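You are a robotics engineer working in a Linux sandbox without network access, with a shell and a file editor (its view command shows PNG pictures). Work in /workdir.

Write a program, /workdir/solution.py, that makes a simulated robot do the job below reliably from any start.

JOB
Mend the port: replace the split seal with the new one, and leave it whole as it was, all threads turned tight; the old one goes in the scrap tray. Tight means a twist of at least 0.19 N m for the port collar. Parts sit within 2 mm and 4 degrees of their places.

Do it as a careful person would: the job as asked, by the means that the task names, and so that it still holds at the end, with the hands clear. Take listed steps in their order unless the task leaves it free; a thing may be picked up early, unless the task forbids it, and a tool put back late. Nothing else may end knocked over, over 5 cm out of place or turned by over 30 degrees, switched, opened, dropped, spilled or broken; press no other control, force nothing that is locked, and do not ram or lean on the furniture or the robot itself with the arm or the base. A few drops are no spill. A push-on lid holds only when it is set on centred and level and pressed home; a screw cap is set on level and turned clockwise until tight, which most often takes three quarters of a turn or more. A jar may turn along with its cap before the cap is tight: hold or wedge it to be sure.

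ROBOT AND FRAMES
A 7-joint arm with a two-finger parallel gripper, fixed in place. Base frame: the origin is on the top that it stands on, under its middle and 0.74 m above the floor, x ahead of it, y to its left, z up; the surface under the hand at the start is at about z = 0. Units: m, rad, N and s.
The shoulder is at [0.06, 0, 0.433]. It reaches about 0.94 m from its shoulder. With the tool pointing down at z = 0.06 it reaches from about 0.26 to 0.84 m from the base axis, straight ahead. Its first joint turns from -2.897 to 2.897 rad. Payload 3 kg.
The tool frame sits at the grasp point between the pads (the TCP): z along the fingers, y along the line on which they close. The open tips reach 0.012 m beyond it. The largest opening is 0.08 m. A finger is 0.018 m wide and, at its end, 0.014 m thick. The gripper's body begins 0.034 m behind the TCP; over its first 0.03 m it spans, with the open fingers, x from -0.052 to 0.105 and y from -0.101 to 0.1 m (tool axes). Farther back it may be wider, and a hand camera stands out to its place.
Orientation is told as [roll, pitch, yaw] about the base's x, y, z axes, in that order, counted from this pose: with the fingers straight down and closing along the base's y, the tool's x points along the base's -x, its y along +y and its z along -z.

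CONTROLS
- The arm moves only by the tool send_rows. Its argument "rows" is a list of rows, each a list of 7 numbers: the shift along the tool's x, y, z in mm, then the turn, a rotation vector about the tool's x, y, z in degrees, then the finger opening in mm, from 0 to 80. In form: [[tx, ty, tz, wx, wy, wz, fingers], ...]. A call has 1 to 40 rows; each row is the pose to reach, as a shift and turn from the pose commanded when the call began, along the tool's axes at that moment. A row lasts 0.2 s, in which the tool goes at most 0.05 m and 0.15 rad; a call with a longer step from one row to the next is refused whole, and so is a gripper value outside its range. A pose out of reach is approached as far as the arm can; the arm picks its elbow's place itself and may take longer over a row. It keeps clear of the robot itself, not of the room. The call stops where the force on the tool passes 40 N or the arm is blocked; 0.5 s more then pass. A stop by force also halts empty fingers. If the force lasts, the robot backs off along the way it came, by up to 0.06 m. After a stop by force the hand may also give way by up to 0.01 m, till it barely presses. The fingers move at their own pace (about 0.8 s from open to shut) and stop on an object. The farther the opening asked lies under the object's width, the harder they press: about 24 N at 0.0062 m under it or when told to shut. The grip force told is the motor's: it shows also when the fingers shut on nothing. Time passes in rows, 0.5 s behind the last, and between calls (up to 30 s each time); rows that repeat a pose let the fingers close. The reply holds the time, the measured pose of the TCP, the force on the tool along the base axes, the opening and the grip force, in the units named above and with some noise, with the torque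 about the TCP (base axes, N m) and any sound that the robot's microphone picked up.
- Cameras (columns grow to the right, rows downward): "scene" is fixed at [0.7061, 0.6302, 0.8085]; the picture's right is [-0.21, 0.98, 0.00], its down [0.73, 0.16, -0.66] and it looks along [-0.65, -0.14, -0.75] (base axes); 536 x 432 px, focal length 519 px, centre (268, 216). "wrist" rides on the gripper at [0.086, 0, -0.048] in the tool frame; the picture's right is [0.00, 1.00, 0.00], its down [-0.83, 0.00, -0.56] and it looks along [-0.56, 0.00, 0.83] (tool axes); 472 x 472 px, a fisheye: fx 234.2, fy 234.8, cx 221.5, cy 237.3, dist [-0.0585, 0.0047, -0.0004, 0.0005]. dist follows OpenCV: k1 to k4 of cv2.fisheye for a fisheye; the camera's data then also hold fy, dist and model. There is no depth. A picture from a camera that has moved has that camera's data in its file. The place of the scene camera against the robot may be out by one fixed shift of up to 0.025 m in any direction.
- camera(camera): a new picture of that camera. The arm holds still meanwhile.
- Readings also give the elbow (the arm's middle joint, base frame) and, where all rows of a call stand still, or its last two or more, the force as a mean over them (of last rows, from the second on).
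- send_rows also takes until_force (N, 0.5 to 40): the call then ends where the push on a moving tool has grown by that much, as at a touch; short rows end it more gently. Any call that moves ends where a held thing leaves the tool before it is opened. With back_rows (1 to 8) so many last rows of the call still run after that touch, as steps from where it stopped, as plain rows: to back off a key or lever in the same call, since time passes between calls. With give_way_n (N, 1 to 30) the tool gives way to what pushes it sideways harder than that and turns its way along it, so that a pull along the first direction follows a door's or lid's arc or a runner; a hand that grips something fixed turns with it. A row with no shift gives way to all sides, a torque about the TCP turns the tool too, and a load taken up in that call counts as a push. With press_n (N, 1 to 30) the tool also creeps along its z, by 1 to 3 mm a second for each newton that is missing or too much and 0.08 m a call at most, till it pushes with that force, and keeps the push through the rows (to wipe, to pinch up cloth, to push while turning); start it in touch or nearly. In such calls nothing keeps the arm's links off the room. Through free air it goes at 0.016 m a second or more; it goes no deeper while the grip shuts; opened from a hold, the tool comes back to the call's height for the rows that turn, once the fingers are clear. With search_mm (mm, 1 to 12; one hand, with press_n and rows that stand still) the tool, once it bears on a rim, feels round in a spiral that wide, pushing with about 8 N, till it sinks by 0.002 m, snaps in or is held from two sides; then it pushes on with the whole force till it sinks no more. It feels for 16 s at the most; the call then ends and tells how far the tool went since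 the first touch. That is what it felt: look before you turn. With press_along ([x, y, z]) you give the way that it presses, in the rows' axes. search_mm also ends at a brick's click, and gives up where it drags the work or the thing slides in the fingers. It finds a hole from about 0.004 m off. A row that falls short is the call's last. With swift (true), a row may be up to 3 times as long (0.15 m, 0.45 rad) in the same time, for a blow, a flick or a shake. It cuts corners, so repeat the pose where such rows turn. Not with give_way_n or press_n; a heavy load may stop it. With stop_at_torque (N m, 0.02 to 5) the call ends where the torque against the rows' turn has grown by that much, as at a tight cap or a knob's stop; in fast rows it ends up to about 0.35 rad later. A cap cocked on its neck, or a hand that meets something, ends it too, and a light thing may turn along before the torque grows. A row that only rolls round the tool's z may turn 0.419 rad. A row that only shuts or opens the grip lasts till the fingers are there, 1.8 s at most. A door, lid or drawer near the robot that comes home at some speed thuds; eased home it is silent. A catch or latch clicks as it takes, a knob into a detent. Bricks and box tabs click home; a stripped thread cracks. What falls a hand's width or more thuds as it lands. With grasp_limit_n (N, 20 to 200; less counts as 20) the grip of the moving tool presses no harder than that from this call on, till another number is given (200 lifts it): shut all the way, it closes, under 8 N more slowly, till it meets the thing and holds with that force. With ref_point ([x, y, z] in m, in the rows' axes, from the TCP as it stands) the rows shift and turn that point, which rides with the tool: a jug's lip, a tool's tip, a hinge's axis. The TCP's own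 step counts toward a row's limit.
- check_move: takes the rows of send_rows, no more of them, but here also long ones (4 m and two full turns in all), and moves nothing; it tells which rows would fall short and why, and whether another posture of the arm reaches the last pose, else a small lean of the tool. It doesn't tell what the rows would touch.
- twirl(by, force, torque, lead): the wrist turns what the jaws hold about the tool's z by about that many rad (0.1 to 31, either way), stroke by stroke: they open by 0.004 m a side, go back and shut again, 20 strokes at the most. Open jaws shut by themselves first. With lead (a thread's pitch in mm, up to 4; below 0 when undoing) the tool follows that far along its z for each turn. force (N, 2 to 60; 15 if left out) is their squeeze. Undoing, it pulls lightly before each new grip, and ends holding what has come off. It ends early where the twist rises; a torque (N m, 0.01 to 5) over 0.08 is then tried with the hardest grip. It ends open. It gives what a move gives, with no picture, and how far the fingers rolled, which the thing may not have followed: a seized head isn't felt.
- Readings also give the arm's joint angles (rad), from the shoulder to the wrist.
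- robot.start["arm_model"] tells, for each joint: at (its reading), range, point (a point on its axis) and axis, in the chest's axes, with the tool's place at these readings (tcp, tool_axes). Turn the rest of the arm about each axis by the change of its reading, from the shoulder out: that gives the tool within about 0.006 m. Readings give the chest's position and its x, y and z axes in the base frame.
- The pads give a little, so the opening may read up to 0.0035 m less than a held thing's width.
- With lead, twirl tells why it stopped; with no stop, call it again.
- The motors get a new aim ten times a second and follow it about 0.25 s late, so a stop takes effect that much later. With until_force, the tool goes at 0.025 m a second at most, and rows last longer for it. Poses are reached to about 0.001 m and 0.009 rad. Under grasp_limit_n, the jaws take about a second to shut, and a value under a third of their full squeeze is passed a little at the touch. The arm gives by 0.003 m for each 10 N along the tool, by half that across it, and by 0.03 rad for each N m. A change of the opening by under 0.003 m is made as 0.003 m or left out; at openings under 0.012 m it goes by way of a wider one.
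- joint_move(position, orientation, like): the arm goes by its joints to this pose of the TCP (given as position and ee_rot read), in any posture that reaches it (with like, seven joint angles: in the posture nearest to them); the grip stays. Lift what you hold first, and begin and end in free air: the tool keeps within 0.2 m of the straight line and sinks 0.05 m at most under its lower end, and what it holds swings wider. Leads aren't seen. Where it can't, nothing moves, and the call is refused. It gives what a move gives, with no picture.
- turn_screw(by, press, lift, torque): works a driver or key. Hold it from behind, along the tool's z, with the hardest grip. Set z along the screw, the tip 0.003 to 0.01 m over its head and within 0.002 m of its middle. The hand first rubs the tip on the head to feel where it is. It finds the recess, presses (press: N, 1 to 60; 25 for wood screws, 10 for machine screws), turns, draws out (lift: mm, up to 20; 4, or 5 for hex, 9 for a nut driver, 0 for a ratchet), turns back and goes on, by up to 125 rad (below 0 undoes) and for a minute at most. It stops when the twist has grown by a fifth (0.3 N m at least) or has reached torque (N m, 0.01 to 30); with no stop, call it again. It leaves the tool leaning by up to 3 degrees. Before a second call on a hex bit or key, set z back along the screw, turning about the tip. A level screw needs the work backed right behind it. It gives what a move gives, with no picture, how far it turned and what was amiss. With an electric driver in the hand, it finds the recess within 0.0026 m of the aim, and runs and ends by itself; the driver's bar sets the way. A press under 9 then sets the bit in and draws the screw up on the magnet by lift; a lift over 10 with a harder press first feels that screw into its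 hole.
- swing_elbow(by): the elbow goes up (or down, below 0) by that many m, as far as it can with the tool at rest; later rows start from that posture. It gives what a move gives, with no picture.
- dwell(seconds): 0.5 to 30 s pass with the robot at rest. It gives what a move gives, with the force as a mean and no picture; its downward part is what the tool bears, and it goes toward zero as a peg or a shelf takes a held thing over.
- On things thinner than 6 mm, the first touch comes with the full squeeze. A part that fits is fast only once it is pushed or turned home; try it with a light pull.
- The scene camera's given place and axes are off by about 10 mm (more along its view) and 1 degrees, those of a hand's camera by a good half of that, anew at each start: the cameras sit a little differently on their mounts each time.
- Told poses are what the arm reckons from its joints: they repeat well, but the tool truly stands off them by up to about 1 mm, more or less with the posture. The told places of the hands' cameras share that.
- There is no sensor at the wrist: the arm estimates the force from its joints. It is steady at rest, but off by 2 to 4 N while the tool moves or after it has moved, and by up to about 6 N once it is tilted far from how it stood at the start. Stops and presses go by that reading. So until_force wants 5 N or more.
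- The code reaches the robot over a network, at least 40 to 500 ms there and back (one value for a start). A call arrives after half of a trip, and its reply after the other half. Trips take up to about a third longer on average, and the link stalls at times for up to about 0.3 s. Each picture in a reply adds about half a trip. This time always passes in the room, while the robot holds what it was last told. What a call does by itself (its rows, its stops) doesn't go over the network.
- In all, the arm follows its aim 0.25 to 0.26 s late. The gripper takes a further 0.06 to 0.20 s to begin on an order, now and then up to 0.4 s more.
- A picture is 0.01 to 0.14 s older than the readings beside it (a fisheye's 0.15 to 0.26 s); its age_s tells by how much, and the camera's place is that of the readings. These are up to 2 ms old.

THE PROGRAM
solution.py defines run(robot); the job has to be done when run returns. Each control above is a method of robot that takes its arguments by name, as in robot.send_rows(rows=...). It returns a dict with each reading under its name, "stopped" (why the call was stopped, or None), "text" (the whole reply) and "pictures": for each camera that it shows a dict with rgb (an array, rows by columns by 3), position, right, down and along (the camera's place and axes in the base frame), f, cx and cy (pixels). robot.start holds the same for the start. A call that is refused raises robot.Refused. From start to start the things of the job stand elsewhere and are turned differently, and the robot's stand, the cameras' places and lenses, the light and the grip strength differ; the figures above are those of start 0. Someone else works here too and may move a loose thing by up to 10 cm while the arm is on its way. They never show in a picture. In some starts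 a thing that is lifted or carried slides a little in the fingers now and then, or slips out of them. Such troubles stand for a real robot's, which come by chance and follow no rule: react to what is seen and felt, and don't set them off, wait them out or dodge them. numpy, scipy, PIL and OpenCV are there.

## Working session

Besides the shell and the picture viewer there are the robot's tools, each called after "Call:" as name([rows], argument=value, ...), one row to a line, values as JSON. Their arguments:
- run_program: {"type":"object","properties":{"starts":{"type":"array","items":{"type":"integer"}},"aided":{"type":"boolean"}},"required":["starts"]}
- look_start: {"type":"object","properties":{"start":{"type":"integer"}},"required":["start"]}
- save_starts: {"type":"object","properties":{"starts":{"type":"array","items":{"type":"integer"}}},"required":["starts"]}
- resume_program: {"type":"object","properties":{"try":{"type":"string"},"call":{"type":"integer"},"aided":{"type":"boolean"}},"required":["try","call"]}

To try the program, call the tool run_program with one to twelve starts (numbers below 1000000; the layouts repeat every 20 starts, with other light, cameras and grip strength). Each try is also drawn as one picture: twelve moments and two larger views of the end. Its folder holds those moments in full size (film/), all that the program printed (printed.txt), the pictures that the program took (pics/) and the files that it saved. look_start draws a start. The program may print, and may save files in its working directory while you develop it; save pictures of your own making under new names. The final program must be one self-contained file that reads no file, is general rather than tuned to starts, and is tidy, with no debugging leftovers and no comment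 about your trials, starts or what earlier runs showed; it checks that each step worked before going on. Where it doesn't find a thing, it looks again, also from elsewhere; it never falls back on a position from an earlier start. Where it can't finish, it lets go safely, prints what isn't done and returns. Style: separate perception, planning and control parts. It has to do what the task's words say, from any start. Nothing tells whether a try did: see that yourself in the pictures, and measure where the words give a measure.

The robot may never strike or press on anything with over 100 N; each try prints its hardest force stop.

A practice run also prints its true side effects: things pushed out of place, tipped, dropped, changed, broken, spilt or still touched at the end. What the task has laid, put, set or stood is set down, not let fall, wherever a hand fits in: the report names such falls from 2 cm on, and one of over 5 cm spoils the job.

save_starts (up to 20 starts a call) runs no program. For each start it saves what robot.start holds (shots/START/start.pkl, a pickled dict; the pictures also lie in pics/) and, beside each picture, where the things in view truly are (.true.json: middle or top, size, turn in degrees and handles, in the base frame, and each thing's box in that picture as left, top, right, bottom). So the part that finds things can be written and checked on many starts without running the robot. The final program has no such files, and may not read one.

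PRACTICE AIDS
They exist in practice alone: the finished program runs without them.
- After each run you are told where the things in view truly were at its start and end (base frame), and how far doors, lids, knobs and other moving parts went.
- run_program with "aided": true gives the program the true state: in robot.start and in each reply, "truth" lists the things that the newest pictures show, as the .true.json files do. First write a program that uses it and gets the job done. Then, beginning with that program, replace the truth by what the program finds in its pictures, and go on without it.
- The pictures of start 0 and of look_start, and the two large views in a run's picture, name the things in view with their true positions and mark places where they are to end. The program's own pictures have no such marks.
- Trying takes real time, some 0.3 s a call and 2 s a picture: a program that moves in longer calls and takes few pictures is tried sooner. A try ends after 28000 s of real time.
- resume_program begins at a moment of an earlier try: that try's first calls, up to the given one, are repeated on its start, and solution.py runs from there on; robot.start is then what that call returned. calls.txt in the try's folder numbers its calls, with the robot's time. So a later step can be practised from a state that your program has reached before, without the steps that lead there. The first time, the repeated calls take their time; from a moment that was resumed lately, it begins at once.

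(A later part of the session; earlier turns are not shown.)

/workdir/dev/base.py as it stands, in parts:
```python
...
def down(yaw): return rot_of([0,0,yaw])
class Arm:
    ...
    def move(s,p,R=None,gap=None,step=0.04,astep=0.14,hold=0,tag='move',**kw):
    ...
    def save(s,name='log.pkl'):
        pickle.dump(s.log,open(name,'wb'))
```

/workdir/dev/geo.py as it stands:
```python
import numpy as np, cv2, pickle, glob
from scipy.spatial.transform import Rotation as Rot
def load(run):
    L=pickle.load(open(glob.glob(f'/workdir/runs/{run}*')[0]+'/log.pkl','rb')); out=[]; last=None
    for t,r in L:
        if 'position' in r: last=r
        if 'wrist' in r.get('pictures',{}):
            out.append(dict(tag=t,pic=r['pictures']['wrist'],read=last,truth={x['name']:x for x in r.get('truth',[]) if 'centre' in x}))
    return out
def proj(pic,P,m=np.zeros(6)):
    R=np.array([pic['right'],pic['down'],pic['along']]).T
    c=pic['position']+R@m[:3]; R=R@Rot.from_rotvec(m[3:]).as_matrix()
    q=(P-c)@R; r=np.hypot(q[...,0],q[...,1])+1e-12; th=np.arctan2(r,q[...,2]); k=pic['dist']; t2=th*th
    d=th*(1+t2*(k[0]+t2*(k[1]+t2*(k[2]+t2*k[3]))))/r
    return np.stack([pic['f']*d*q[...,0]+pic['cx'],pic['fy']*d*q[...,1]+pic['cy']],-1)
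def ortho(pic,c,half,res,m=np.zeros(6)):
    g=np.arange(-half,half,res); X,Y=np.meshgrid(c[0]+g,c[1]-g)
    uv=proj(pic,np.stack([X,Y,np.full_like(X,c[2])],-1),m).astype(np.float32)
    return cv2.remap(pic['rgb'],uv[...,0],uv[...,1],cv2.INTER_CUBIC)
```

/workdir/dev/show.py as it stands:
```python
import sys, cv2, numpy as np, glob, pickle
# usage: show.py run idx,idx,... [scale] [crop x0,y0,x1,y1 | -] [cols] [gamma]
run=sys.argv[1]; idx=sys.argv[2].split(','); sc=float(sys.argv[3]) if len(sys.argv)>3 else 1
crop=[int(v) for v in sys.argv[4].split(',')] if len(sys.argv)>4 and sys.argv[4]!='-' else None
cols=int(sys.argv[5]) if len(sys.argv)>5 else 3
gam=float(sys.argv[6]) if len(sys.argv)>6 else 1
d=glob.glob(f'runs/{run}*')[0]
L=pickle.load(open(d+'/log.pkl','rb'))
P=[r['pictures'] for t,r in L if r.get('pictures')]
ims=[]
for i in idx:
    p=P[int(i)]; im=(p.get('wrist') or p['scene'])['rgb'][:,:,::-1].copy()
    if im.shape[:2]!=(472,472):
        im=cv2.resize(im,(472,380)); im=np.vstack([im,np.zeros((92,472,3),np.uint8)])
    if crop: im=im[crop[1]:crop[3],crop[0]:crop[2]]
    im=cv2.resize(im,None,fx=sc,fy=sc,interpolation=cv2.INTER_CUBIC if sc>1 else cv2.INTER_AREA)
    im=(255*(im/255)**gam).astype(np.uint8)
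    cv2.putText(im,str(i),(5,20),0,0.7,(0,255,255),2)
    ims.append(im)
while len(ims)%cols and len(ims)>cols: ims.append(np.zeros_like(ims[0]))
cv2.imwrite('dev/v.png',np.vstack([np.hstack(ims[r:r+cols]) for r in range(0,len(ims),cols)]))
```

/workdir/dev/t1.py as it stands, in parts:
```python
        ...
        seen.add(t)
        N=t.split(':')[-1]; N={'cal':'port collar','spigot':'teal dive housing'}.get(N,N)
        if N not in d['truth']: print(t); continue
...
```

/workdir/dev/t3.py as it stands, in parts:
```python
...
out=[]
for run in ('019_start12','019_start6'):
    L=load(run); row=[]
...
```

View /workdir/dev/v.png

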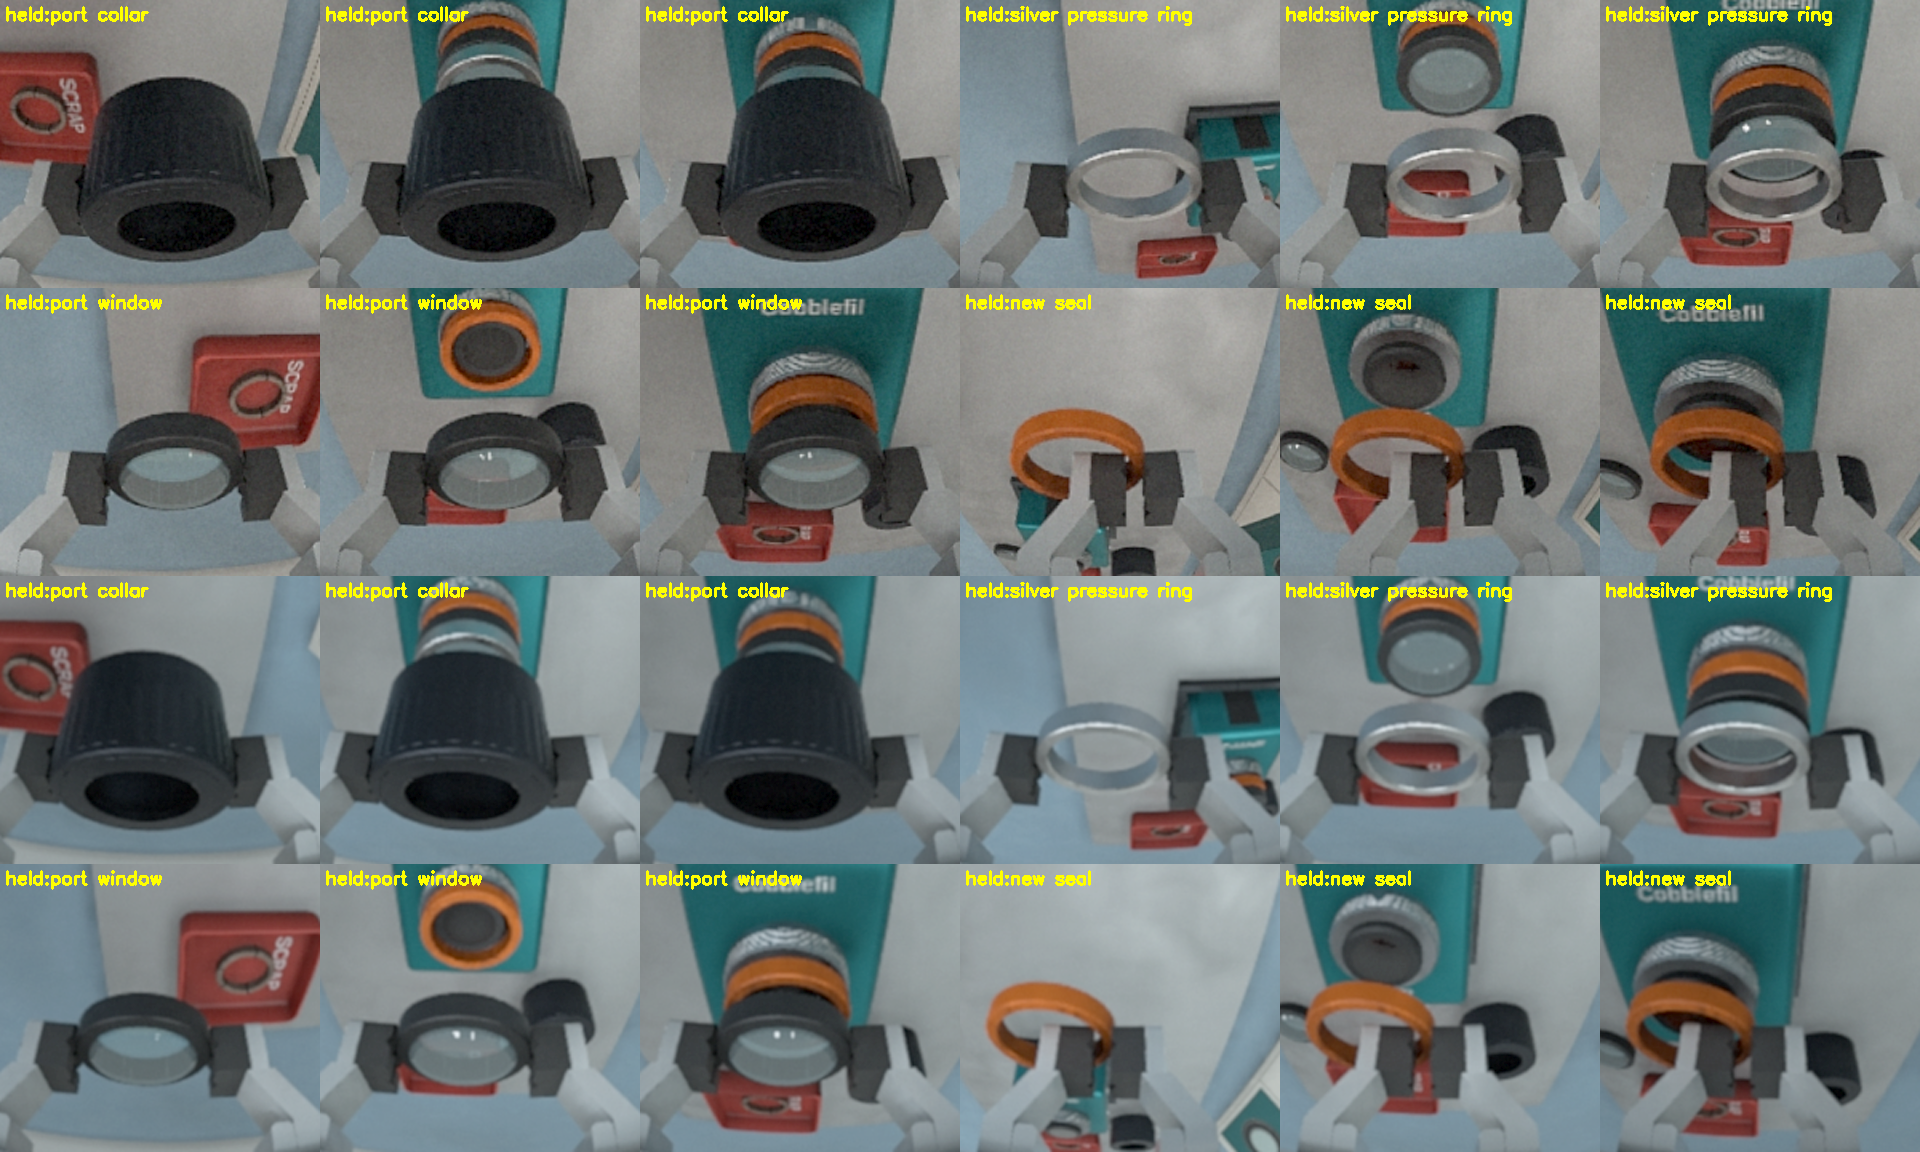

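```bash
cd /workdir; cat > dev/t4.py <<'E'
import sys; sys.path.insert(0,'dev')
from geo import *
from scipy.optimize import least_squares
from scipy.ndimage import map_coordinates, gaussian_filter
np.set_printoptions(precision=2,suppress=True,linewidth=200)
def pj(pic,P,m):
    uv=proj(pic,P,m[:6]); c=np.array([pic['cx'],pic['cy']]); return (uv-c)*(1+m[6])+c+m[7:9]
def circ(c,r,a): return c+r*np.stack([np.cos(a),np.sin(a),0*a],-1)
def edges(img,uv,n,reach):
    s=np.arange(-reach-1,reach+1.01,0.25); P=uv[:,None]+s[None,:,None]*n[:,None]
    v=np.stack([map_coordinates(img[...,k],[P[...,1],P[...,0]],order=1) for k in range(3)],-1)
    g=np.linalg.norm(v[:,8:]-v[:,:-8],axis=-1); s=s[4:-4]
    i=g.argmax(1); gm=g.max(1); w=np.clip(g-0.6*gm[:,None],0,None)*(abs(s[None]-s[i][:,None])<2); off=(w*s).sum(1)/w.sum(1)
    return off,gm*(i>0)*(i<len(s)-1)
for run in ('019_start12','019_start6','019_start8'):
    L=load(run); V=[L[i] for i in range(2,12)]
    for d in V: d['img']=gaussian_filter(d['pic']['rgb'].astype(float),(0.7,0.7,0))
    c0=np.array(L[5]['truth']['port collar']['centre'],float); c0[2]=0.093
    for free in (6,7,9):
        x=np.zeros(12); x[2]=-0.008; x[9:11]=c0[:2]; x[11]=0.0255
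        for reach in (12,8,5,3,2,2,2):
            obs=[]
            for d in V:
                c=np.array([*x[9:11],0.093]); a=np.linspace(0,2*np.pi,90,endpoint=False); cam=np.array(d['pic']['position'])
                u=cam[:2]-c[:2]; a=a[np.cos(a)*u[0]+np.sin(a)*u[1]<x[11]]
                uv=pj(d['pic'],circ(c,x[11],a),x); t=pj(d['pic'],circ(c,x[11],a+1e-3),x)-uv; n=np.stack([t[:,1],-t[:,0]],-1); n/=np.linalg.norm(n,axis=1)[:,None]
                off,g=edges(d['img'],uv,n,reach); ok=g>12
                obs.append((d,a[ok],(uv+off[:,None]*n)[ok],n[ok]))
            idx=list(range(free))+[9,10]
            def res(y,split=False):
                z=x.copy(); z[idx]=y; c=np.array([*z[9:11],0.093])
                r=[((pj(d['pic'],circ(c,z[11],a),z)-q)*n).sum(1) for d,a,q,n in obs]
                return r if split else np.concatenate(r+[z[:3]/0.01,z[3:6]/0.01,[z[6]/0.01],z[7:9]/3])
            sol=least_squares(res,x[idx],loss='cauchy',f_scale=0.5,x_scale='jac'); x[idx]=sol.x
        print(run,free,'t',x[:3]*1e3,'r',np.degrees(x[3:6]),'f',x[6]*100,x[7:9],'c',(x[9:11]-c0[:2])*1e3)
        print('    ',np.array([np.median(abs(r)) for r in res(sol.x,True)]))
E
python3 dev/t4.py
```

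```text
019_start12 6 t [-4.14 -1.82 -7.79] r [0.66 0.79 0.6 ] f 0.0 [0. 0.] c [0.25 0.16]
     [0.19 0.2  0.21 0.11 0.15 0.21 0.3  0.19 0.1  0.43]
019_start12 7 t [-4.16 -1.75 -8.15] r [0.69 0.79 0.6 ] f 0.2832420064025296 [0. 0.] c [0.26 0.16]
     [0.18 0.21 0.18 0.12 0.17 0.23 0.33 0.19 0.1  0.41]
019_start12 9 t [-4.13 -1.7  -8.27] r [0.01 0.86 0.61] f 0.41920900251103743 [0.33 2.74] c [0.26 0.16]
     [0.16 0.18 0.18 0.14 0.16 0.2  0.33 0.21 0.1  0.3 ]
019_start6 6 t [ 4.97 -3.92 -9.87] r [-0.32  0.35 -0.37] f 0.0 [0. 0.] c [-0.89  0.45]
     [0.31 0.2  0.21 0.15 0.29 0.24 0.22 0.3  0.08 0.34]
019_start6 7 t [  4.96  -3.79 -10.6 ] r [-0.28  0.35 -0.35] f 0.5700669202348979 [0. 0.] c [-0.87  0.45]
     [0.26 0.18 0.18 0.16 0.33 0.28 0.21 0.27 0.08 0.31]
019_start6 9 t [  4.93  -3.77 -10.73] r [-1.05  0.44 -0.34] f 0.6947950463760173 [0.3  3.11] c [-0.88  0.45]
     [0.24 0.13 0.18 0.19 0.3  0.24 0.21 0.31 0.08 0.23]
019_start8 6 t [ 2.54  1.66 -4.11] r [ 1.16 -0.94 -0.89] f 0.0 [0. 0.] c [-0.88  0.45]
     [0.72 0.29 0.42 0.76 1.12 0.65 0.44 0.57 0.36 0.51]
019_start8 7 t [ 0.34 -4.07  2.51] r [-1.15  1.38 -3.17] f -1.4261659401048 [0. 0.] c [-1.09 -0.31]
     [0.49 0.63 0.26 0.52 0.48 0.79 0.26 0.64 0.72 1.1 ]
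019_start8 9 t [ 4.86 -7.93  5.87] r [-12.52  17.01   2.52] f -3.4646067228358874 [69.42 34.15] c [-1.01 -0.2 ]
     [0.43 0.62 0.4  0.83 0.48 0.77 0.19 0.65 0.65 0.23]
```

```bash
cd /workdir; cat > dev/e18.py <<'E'
import io,contextlib
def q(f,*x,**k):
    with contextlib.redirect_stdout(io.StringIO()): return f(*x,**k)
def run(robot):
    a=Arm(robot); XY=np.array([1,1,0.])
    c=np.array([0.52,0.19,0])
    try:
        a.move(a.p*XY+0.36*Z,down(0),gap=0); 
        a.move(np.array([0.30,0.0,0.45]),down(0),hold=2); q(a.look,tag='plate')
        a.move(np.array([0.30,0.15,0.36]),down(0),hold=2); q(a.look,tag='plate')
        a.move(np.array([0.30,-0.15,0.36]),down(0),hold=2); q(a.look,tag='plate')
        a.move(c+[0,-0.05,0.2],down(0))
        # housing lies toward +y of the TCP; turn the hand so that each side faces it
        for name,yaw,ds,ss in (('-x',np.pi/2,(.05,.055,.06,.065,.07,.075,.08,.085),(0,)),('-x',np.pi/2,(.05,.06,.07,.08),(-0.05,0.05,-0.09,0.09)),('+x',-np.pi/2,(.05,.06,.07,.08,.09,.10,.11,.12,.13,.14),(0,)),('+x',-np.pi/2,(.06,.07,.08,.10,.12),(-0.05,0.05,-0.09,0.09)),('+y',0,(.07,.09,.11,.12,.13),(0,))):
            for s in ss:
                out=[]
                for d in ds:
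                    p=c+[s,-d,0]
                    q(a.move,a.ap*XY+0.125*Z); q(a.move,p+0.125*Z,down(yaw)); q(a.move,p+0.078*Z,hold=1)
                    if name=='+x' and d==.05: q(a.look,'scene','scene')
                    r=q(a.move,p+0.026*Z,step=0.004,until_force=5)
                    out.append('%d:%s'%(d*1000,'%.1f'%((0.093-a.p[2])*1000) if r['stopped'] else '-'))
                print(name,s,' '.join(out))
        q(a.move,a.ap*XY+0.125*Z)
    finally:
        a.save()
E
cat dev/base.py dev/e18.py > solution.py
```

```text
(no output)
```

Call:
run_program(starts=[4], aided=true)

```text
start 4: the program ran to its end; ended at 468 s after 246 calls; force stops 0; side effects: none; picture: runs/020_start4/film.png
truly, at the start (base frame, m): new seal middle [0.397, 0.166, 0.012], turned 123.0 degrees; port window middle [0.52, 0.19, 0.076], turned 0.0 degrees; silver pressure ring middle [0.52, 0.19, 0.085], turned 0.0 degrees; port collar middle [0.52, 0.19, 0.076], turned 0.0 degrees; scrap tray top [0.72, 0.165, 0.012], turned 0.0 degrees; teal dive housing middle [0.52, 0.19, 0.039], turned 0.0 degrees; housing repair board middle [0.52, 0.195, 0.008], turned 0.0 degrees; housing port leaflet middle [0.523, 0.451, 0.133], turned -1.0 degrees; scrap tray middle [0.72, 0.165, 0.019], turned 0.0 degrees
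truly, at the end (base frame, m): new seal middle [0.397, 0.166, 0.012], turned 123.0 degrees; port window middle [0.521, 0.19, 0.076], turned 0.0 degrees; silver pressure ring middle [0.521, 0.19, 0.085], turned 0.0 degrees; port collar middle [0.521, 0.19, 0.076], turned 0.0 degrees; scrap tray top [0.72, 0.165, 0.012], turned 0.0 degrees; teal dive housing middle [0.521, 0.19, 0.039], turned 0.0 degrees; housing repair board middle [0.52, 0.195, 0.008], turned 0.0 degrees; scrap tray middle [0.72, 0.165, 0.019], turned 0.0 degrees; housing port leaflet middle [0.523, 0.451, 0.133], turned -1.0 degrees
start p=516.1 216.7 352.2 r=0.000 0.000 0.000 F=0.0 0.0 0.0 M=0.00 0.00 0.00 gap=80.0 gf=0.0 
-x 0 50:44.8 55:44.7 60:45.0 65:44.9 70:45.0 75:45.1 80:- 85:-
-x -0.05 50:65.5 60:- 70:- 80:-
-x 0.05 50:65.7 60:- 70:- 80:-
-x -0.09 50:- 60:- 70:- 80:-
-x 0.09 50:- 60:- 70:- 80:-
+x 0 50:- 60:- 70:- 80:55.2 90:54.9 100:54.6 110:54.5 120:- 130:- 140:-
+x -0.05 60:- 70:- 80:- 100:- 120:-
+x 0.05 60:64.6 70:59.4 80:58.7 100:58.7 120:-
+x -0.09 60:- 70:- 80:- 100:- 120:-
+x 0.09 60:- 70:- 80:- 100:- 120:-
+y 0 70:37.8 90:41.7 110:45.6 120:54.2 130:-
```

```bash
cd /workdir; python3 - <<'E'
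import pickle,numpy as np
L=pickle.load(open('runs/020_start4/log.pkl','rb'))
for i,(t,r) in enumerate(L):
    if 'position' in r and r['stopped']: print(i,np.round(r['position'],4),np.round(r['ee_rot'],3),str(r['stopped'])[:50],np.round(r['contact_force'],1))
E
python3 dev/show.py 020 1,2,3,4 1.4 - 2
```

```text
12 [0.5206 0.1402 0.0482] [0.    0.    1.569] stopped in row 10: the force on the tool changed b [0.1 0.6 1.5]
16 [0.5206 0.1353 0.0483] [0.    0.    1.569] stopped in row 9: the force on the tool changed by [1.3 0.7 2.2]
20 [0.5206 0.13   0.048 ] [0.    0.    1.569] stopped in row 9: the force on the tool changed by [0.2 0.9 1.3]
24 [0.5207 0.1251 0.0481] [0.    0.    1.569] stopped in row 9: the force on the tool changed by [ 0.5 -0.1  0.8]
28 [0.5202 0.1202 0.048 ] [0.    0.    1.569] stopped in row 9: the force on the tool changed by [ 2.  -1.   1.1]
32 [0.5202 0.1156 0.0479] [ 0.000e+00 -1.000e-03  1.571e+00] stopped in row 9: the force on the tool changed by [-0.1 -0.6  0.3]
44 [0.4703 0.1396 0.0275] [0.    0.002 1.569] stopped in row 13: the force on the tool changed b [ 0.1 -0.3  0.2]
60 [0.5701 0.1403 0.0273] [0.002 0.002 1.569] stopped in row 13: the force on the tool changed b [ 0.3 -0.4  0.6]
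121 [0.519  0.1125 0.0378] [-0.04  0.07 -1.29] stopped in row 12: the force on the tool changed b [1.3 1.3 0.3]
125 [0.5175 0.1032 0.0381] [-0.033  0.066 -1.29 ] stopped in row 12: the force on the tool changed b [0.8 0.6 1.6]
129 [0.5182 0.0927 0.0384] [-0.035  0.065 -1.29 ] stopped in row 12: the force on the tool changed b [0.7 1.2 0.9]
133 [0.5181 0.0834 0.0385] [-0.035  0.065 -1.29 ] stopped in row 12: the force on the tool changed b [ 0.8 -0.2  1.7]
169 [0.5691 0.1342 0.0284] [-0.063  0.099 -1.279] stopped in row 13: the force on the tool changed b [ 1.2 -0.2  0.6]
173 [0.5663 0.1255 0.0336] [-0.061  0.105 -1.276] stopped in row 14: the force on the tool changed b [0.7 1.1 1.2]
177 [0.5665 0.1146 0.0343] [-0.059  0.105 -1.276] stopped in row 13: the force on the tool changed b [-0.7  0.7  0. ]
181 [0.5657 0.0949 0.0343] [-0.061  0.105 -1.276] stopped in row 13: the force on the tool changed b [ 1.4 -0.4  0.7]
229 [0.5083 0.1296 0.0552] [0.14  0.087 0.311] stopped in row 9: the force on the tool changed by [-0.8 -1.3  3.5]
233 [0.5145 0.1045 0.0513] [0.14  0.087 0.311] stopped in row 9: the force on the tool changed by [ 0.   0.5 -0.8]
237 [0.5144 0.0858 0.0474] [0.141 0.088 0.311] stopped in row 10: the force on the tool changed b [-0.8  0.1  1. ]
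241 [0.5151 0.0768 0.0388] [0.136 0.089 0.309] stopped in row 13: the force on the tool changed b [0.7 1.  1.1]
```

View /workdir/dev/v.png

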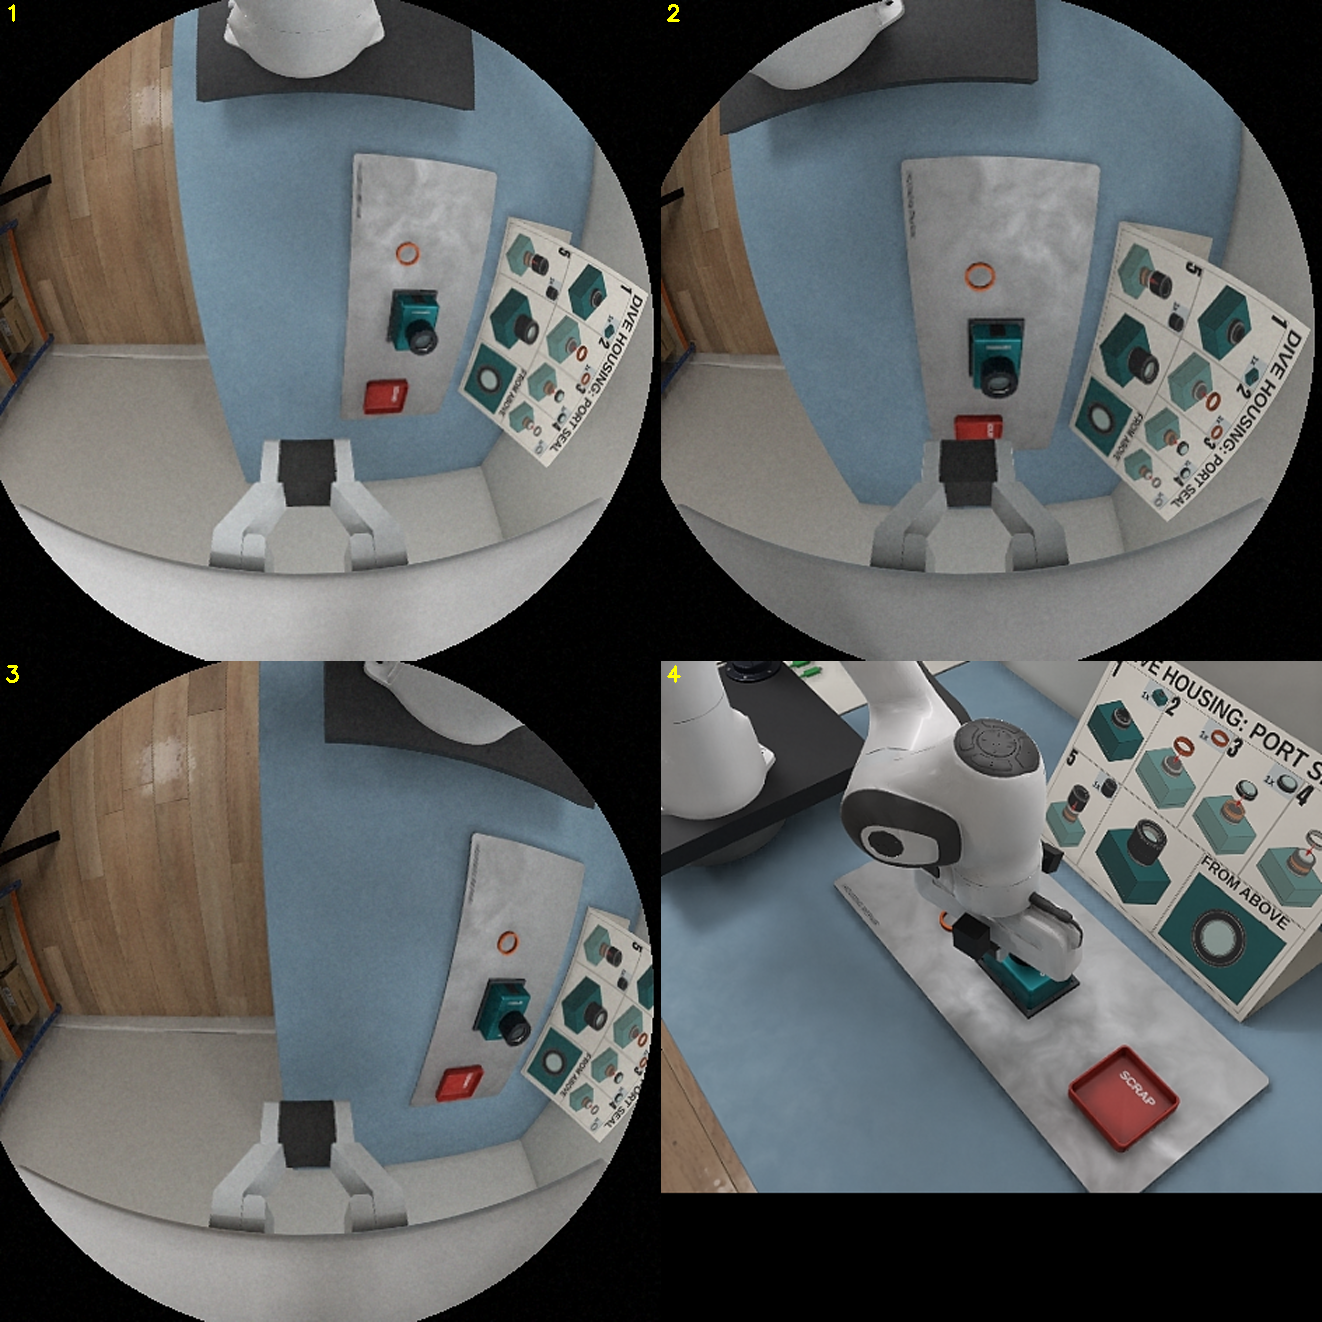

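```bash
cd /workdir; cat > dev/t5.py <<'E'
import sys; sys.path.insert(0,'dev')
from geo import *
import pickle
L=load('020'); out=[]
for d in L[1:4]:
    im=ortho(d['pic'],np.array([0.1,0,0.1]),0.3,0.001,np.array([0,0,-.005,0,0,0]))[:,:,::-1].copy(); im=(255*(im/255)**0.6).astype(np.uint8)
    for v in np.arange(-0.2,0.4,0.05): cv2.line(im,(int((v+0.2)*1000),0),(int((v+0.2)*1000),600),(0,255,255) if abs(v)<1e-6 else (0,120,120),1); cv2.line(im,(0,int((v+0.2)*1000)),(600,int((v+0.2)*1000)),(0,255,255) if abs(v-.1)<1e-6 else (0,120,120),1)
    out.append(im)
def sortho(p,c,half,res):
    g=np.arange(-half,half,res); X,Y=np.meshgrid(c[0]+g,c[1]-g); q=(np.stack([X,Y,0*X+c[2]],-1)-p['position'])@np.array([p['right'],p['down'],p['along']]).T
    return cv2.remap(p['rgb'],(p['f']*q[...,0]/q[...,2]+p['cx']).astype('f'),(p['f']*q[...,1]/q[...,2]+p['cy']).astype('f'),1)
for s in (2,9,11,13,14,17):
    p=pickle.load(open(f'shots/{s}/start.pkl','rb'))['pictures']['scene']
    im=sortho(p,np.array([0.1,0,0.1]),0.3,0.001)[:,:,::-1].copy(); im=(255*(im/255)**0.6).astype(np.uint8)
    for v in np.arange(-0.2,0.4,0.05): cv2.line(im,(int((v+0.2)*1000),0),(int((v+0.2)*1000),600),(0,255,255) if abs(v)<1e-6 else (0,120,120),1); cv2.line(im,(0,int((v+0.2)*1000)),(600,int((v+0.2)*1000)),(0,255,255) if abs(v-.1)<1e-6 else (0,120,120),1)
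    out.append(im)
cv2.imwrite('dev/v.png',cv2.resize(np.vstack([np.hstack(out[i:i+3]) for i in (0,3,6)]),None,fx=.75,fy=.75,interpolation=cv2.INTER_AREA))
E
python3 dev/t5.py
cat > dev/e19.py <<'E'
import io,contextlib
def q(f,*x,**k):
    with contextlib.redirect_stdout(io.StringIO()): return f(*x,**k)
def run(robot):
    a=Arm(robot); XY=np.array([1,1,0.]); np.set_printoptions(precision=2,suppress=True)
    c=np.array([0.5205,0.19,0])
    try:
        a.move(a.p*XY+0.36*Z,down(0),gap=0); 
        a.move(c+[0,-0.05,0.2],down(0))
        for name,yaw,ds,ss in (('+x',-np.pi/2,(.047,.055,.06,.065,.07,.08,.09,.10,.11,.12,.125,.13),(0,)),('+x',-np.pi/2,(.047,.06,.08,.10,.12),(-0.06,-0.04,0.04,0.06)),('+y',0,(.06,.07,.09,.11,.12,.125,.13),(0,)),('+y',0,(.10,),(-.05,-.045,-.04,-.03,0.03,.04,.045,.05)),('-x',np.pi/2,(.06,),(-.045,-.035,.035,.045))):
            for s in ss:
                out=[]
                for d in ds:
                    p=c+[s,-d,0]
                    q(a.move,a.ap*XY+0.125*Z); q(a.move,p+0.125*Z,down(yaw)); q(a.move,p+0.078*Z,hold=1)
                    r=q(a.move,p+0.026*Z,step=0.004,until_force=5)
                    out.append('%d:%s'%(d*1000,'%.1f'%((0.093-a.p[2])*1000) if r['stopped'] else '-'))
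                print(name,s,' '.join(out))
        q(a.move,a.ap*XY+0.16*Z); q(a.move,a.ap,down(0))
        rng=np.random.default_rng(0)
        for k in range(14):
            p=c+[*rng.uniform(-.15,.05,2),0.16]; y=rng.uniform(-1,1); a.free=False; q(a.move,p,down(y),hold=2); e0=a.p-p
            a.free=False; q(a.move,p-0.02*Z,step=0.01,hold=1); e1=a.p-p+0.02*Z
            a.free=False; q(a.move,p-0.03*Z-e1*XY,step=0.005,hold=1); e2=a.p-p+0.03*Z
            a.free=False; q(a.move,p-0.04*Z-e1*XY-0.6*e2*XY,step=0.002,until_force=10); e3=a.p-p+0.04*Z
            print(e0*1e3,e1*1e3,e2*1e3,e3*1e3,np.array(a.last['ee_rot'])*1e3-[0,0,y*1e3])
    finally:
        a.save()
E
cat dev/base.py dev/e19.py > solution.py
```

```text
(no output)
```

Call:
run_program(starts=[4], aided=true)

```text
start 4: the program ran to its end; ended at 512 s after 264 calls; force stops 1, the hardest at 40 N; side effects: none; picture: runs/021_start4/film.png
truly, at the start (base frame, m): new seal middle [0.397, 0.166, 0.012], turned 123.0 degrees; port window middle [0.52, 0.19, 0.076], turned 0.0 degrees; silver pressure ring middle [0.52, 0.19, 0.085], turned 0.0 degrees; port collar middle [0.52, 0.19, 0.076], turned 0.0 degrees; scrap tray top [0.72, 0.165, 0.012], turned 0.0 degrees; teal dive housing middle [0.52, 0.19, 0.039], turned 0.0 degrees; housing repair board middle [0.52, 0.195, 0.008], turned 0.0 degrees; housing port leaflet middle [0.523, 0.451, 0.133], turned -1.0 degrees; scrap tray middle [0.72, 0.165, 0.019], turned 0.0 degrees
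truly, at the end (base frame, m): new seal middle [0.397, 0.166, 0.012], turned 123.0 degrees; port window middle [0.519, 0.19, 0.076], turned 0.0 degrees; silver pressure ring middle [0.519, 0.191, 0.085], turned 0.0 degrees; port collar middle [0.519, 0.19, 0.076], turned 0.0 degrees; scrap tray top [0.72, 0.165, 0.012], turned 0.0 degrees; teal dive housing middle [0.519, 0.19, 0.039], turned 0.0 degrees; housing repair board middle [0.52, 0.195, 0.008], turned 0.0 degrees; scrap tray middle [0.72, 0.165, 0.019], turned 0.0 degrees; housing port leaflet middle [0.523, 0.451, 0.133], turned -1.0 degrees
start p=516.1 216.7 352.2 r=0.000 0.000 0.000 F=0.0 0.0 0.0 M=0.00 0.00 0.00 gap=80.0 gf=0.0 
+x 0 47:65.7 55:60.3 60:56.6 65:53.7 70:50.3 80:49.7 90:59.2 100:53.9 110:49.4 120:49.5 125:55.8 130:62.8
+x -0.06 47:65.8 60:- 80:- 100:- 120:-
+x -0.04 47:65.4 60:- 80:- 100:- 120:-
+x 0.04 47:65.7 60:- 80:- 100:- 120:-
+x 0.06 47:65.8 60:- 80:- 100:- 120:-
+y 0 60:34.5 70:34.3 90:34.3 110:34.3 120:37.0 125:55.7 130:-
+y -0.05 100:-
+y -0.045 100:-
+y -0.04 100:37.2
+y -0.03 100:34.8
+y 0.03 100:34.8
+y 0.04 100:-
+y 0.045 100:-
+y 0.05 100:-
-x -0.045 60:-
-x -0.035 60:45.2
-x 0.035 60:45.3
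-x 0.045 60:-
[-0.79 -0.16  0.1 ] [-0.19  0.14  0.4 ] [-0.19  0.64  0.3 ] [-0.29 -0.06 -0.2 ] [5.   0.   0.05]
[-0.81 -0.15  0.3 ] [-0.61  0.05  0.5 ] [-0.01  0.25  0.8 ] [ 0.59  0.25 -0.3 ] [-2.   -4.   -1.51]
[-0.23 -0.1   0.3 ] [-0.03 -0.2   0.1 ] [-0.03  0.1   0.4 ] [-0.33  0.4   0.4 ] [ 3.   -2.    3.75]
[-0.81  0.23  0.  ] [-0.91 -0.17  0.3 ] [0.59 0.43 0.2 ] [ 0.59  0.13 -0.  ] [ 2.    6.   -2.48]
[ 0.02 -0.12 -0.1 ] [-0.28 -0.22  0.1 ] [0.02 0.88 0.2 ] [0.02 0.08 0.1 ] [-2.   -2.   -0.31]
[-0.63 -0.14  0.2 ] [-0.23  0.16  0.7 ] [-0.33  0.06  0.8 ] [ 0.67  0.06 -0.3 ] [2.   2.   1.08]
[-0.24  0.16  0.3 ] [-0.04  0.26  0.2 ] [-0.44  0.26  0.2 ] [-0.04 -0.04  0.5 ] [ 2.   -4.   -0.64]
[-0.06 -0.02  0.5 ] [0.14 0.08 0.2 ] [-0.86  0.28  0.1 ] [ 0.04 -0.12  0.2 ] [-2.   -4.    0.62]
[-0.08  0.06  0.5 ] [-0.78  0.26  0.1 ] [0.72 0.06 0.5 ] [ 0.52 -0.04 -0.  ] [2.   0.   3.58]
[-0.57  0.69 -0.1 ] [-0.17  0.49  0.3 ] [-0.27 -0.21 -0.3 ] [-0.17  0.19  0.5 ] [2.   2.   3.08]
[-0.39  0.52 -0.3 ] [-0.39  0.52  0.  ] [0.11 0.02 0.3 ] [-0.29 -0.18 -0.2 ] [ 0.   -4.    1.81]
[-0.3  -0.37  0.2 ] [-0.7   0.43  0.1 ] [-0.1  -0.07 -0.2 ] [0.5  0.13 0.1 ] [0.   0.   0.52]
[-0.47  0.1   0.3 ] [-0.07  0.2   0.5 ] [-0.07  0.1   0.4 ] [-0.07 -0.1   0.6 ] [-2.    0.    2.91]
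[-0.26  0.59  0.4 ] [-0.26  0.29 -0.1 ] [0.14 0.09 0.3 ] [-0.16  0.09  0.5 ] [ 0.   -2.   -1.74]
```

View /workdir/dev/v.png

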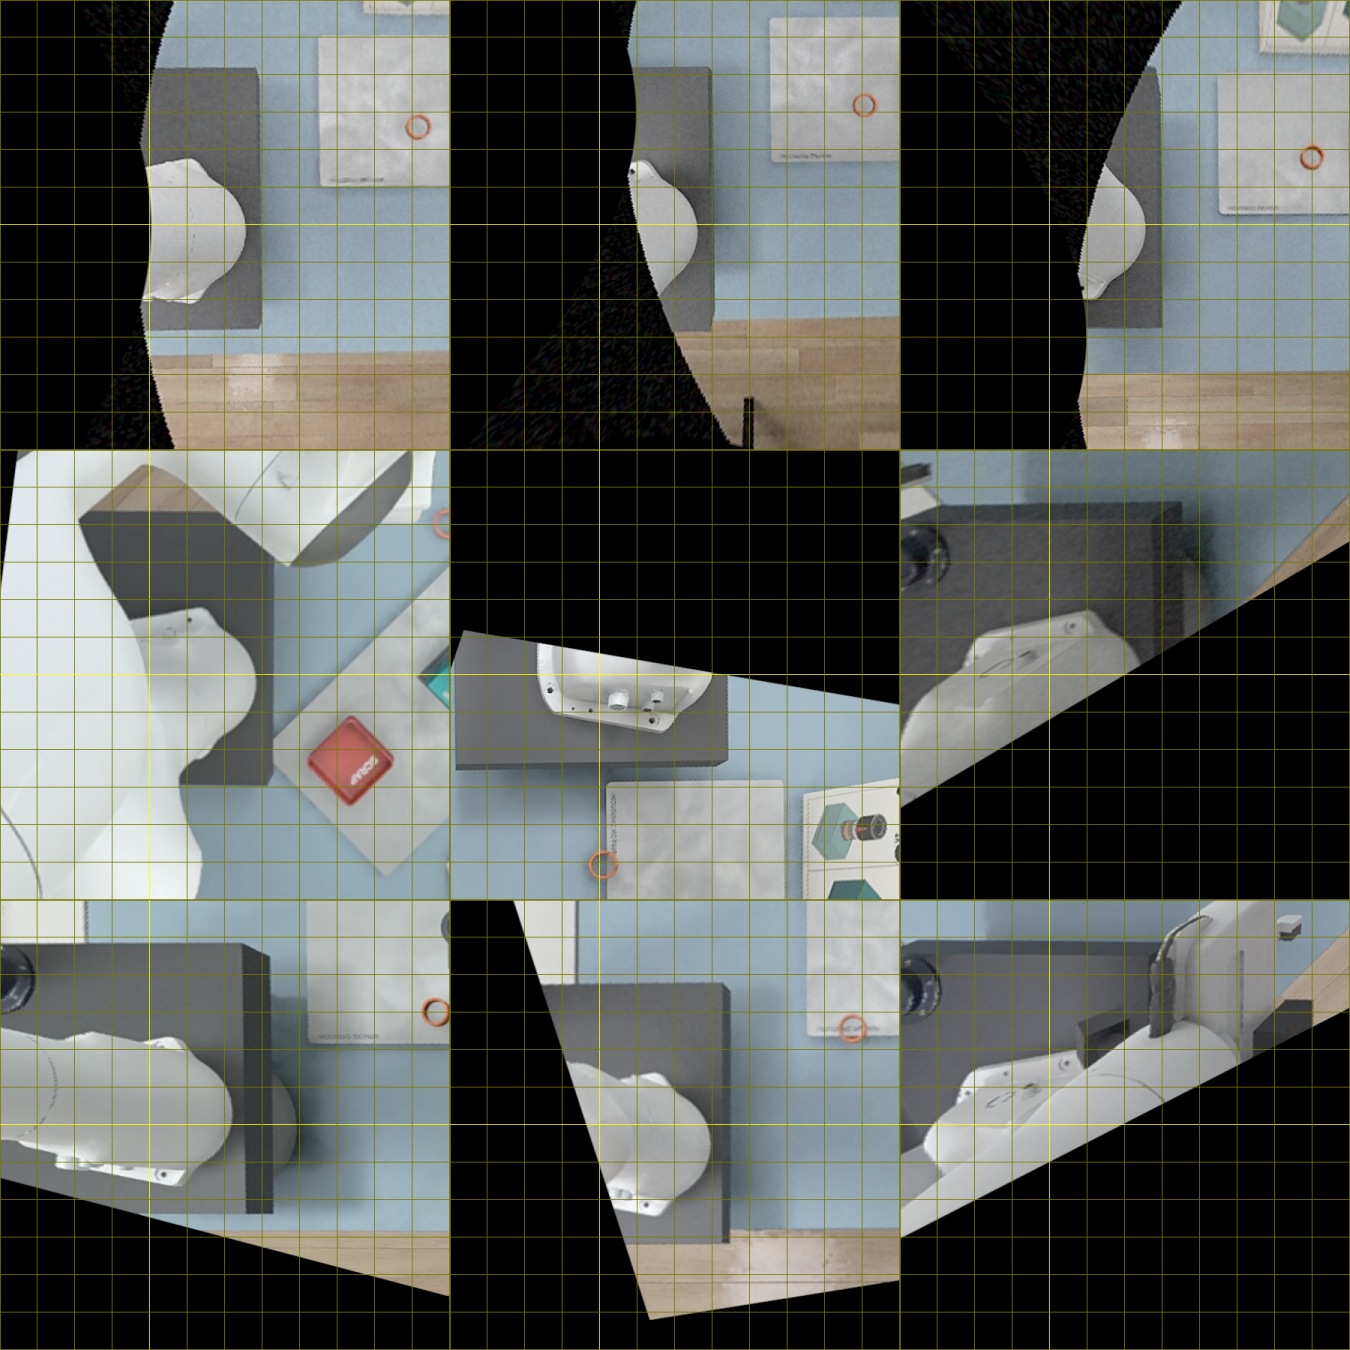

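```bash
cd /workdir
python3 dev/show.py 019_start12 18,19,25,26,29,32,33,38,39,46,47,51 3 150,215,300,375 4 0.6
```

```text
(no output)
```

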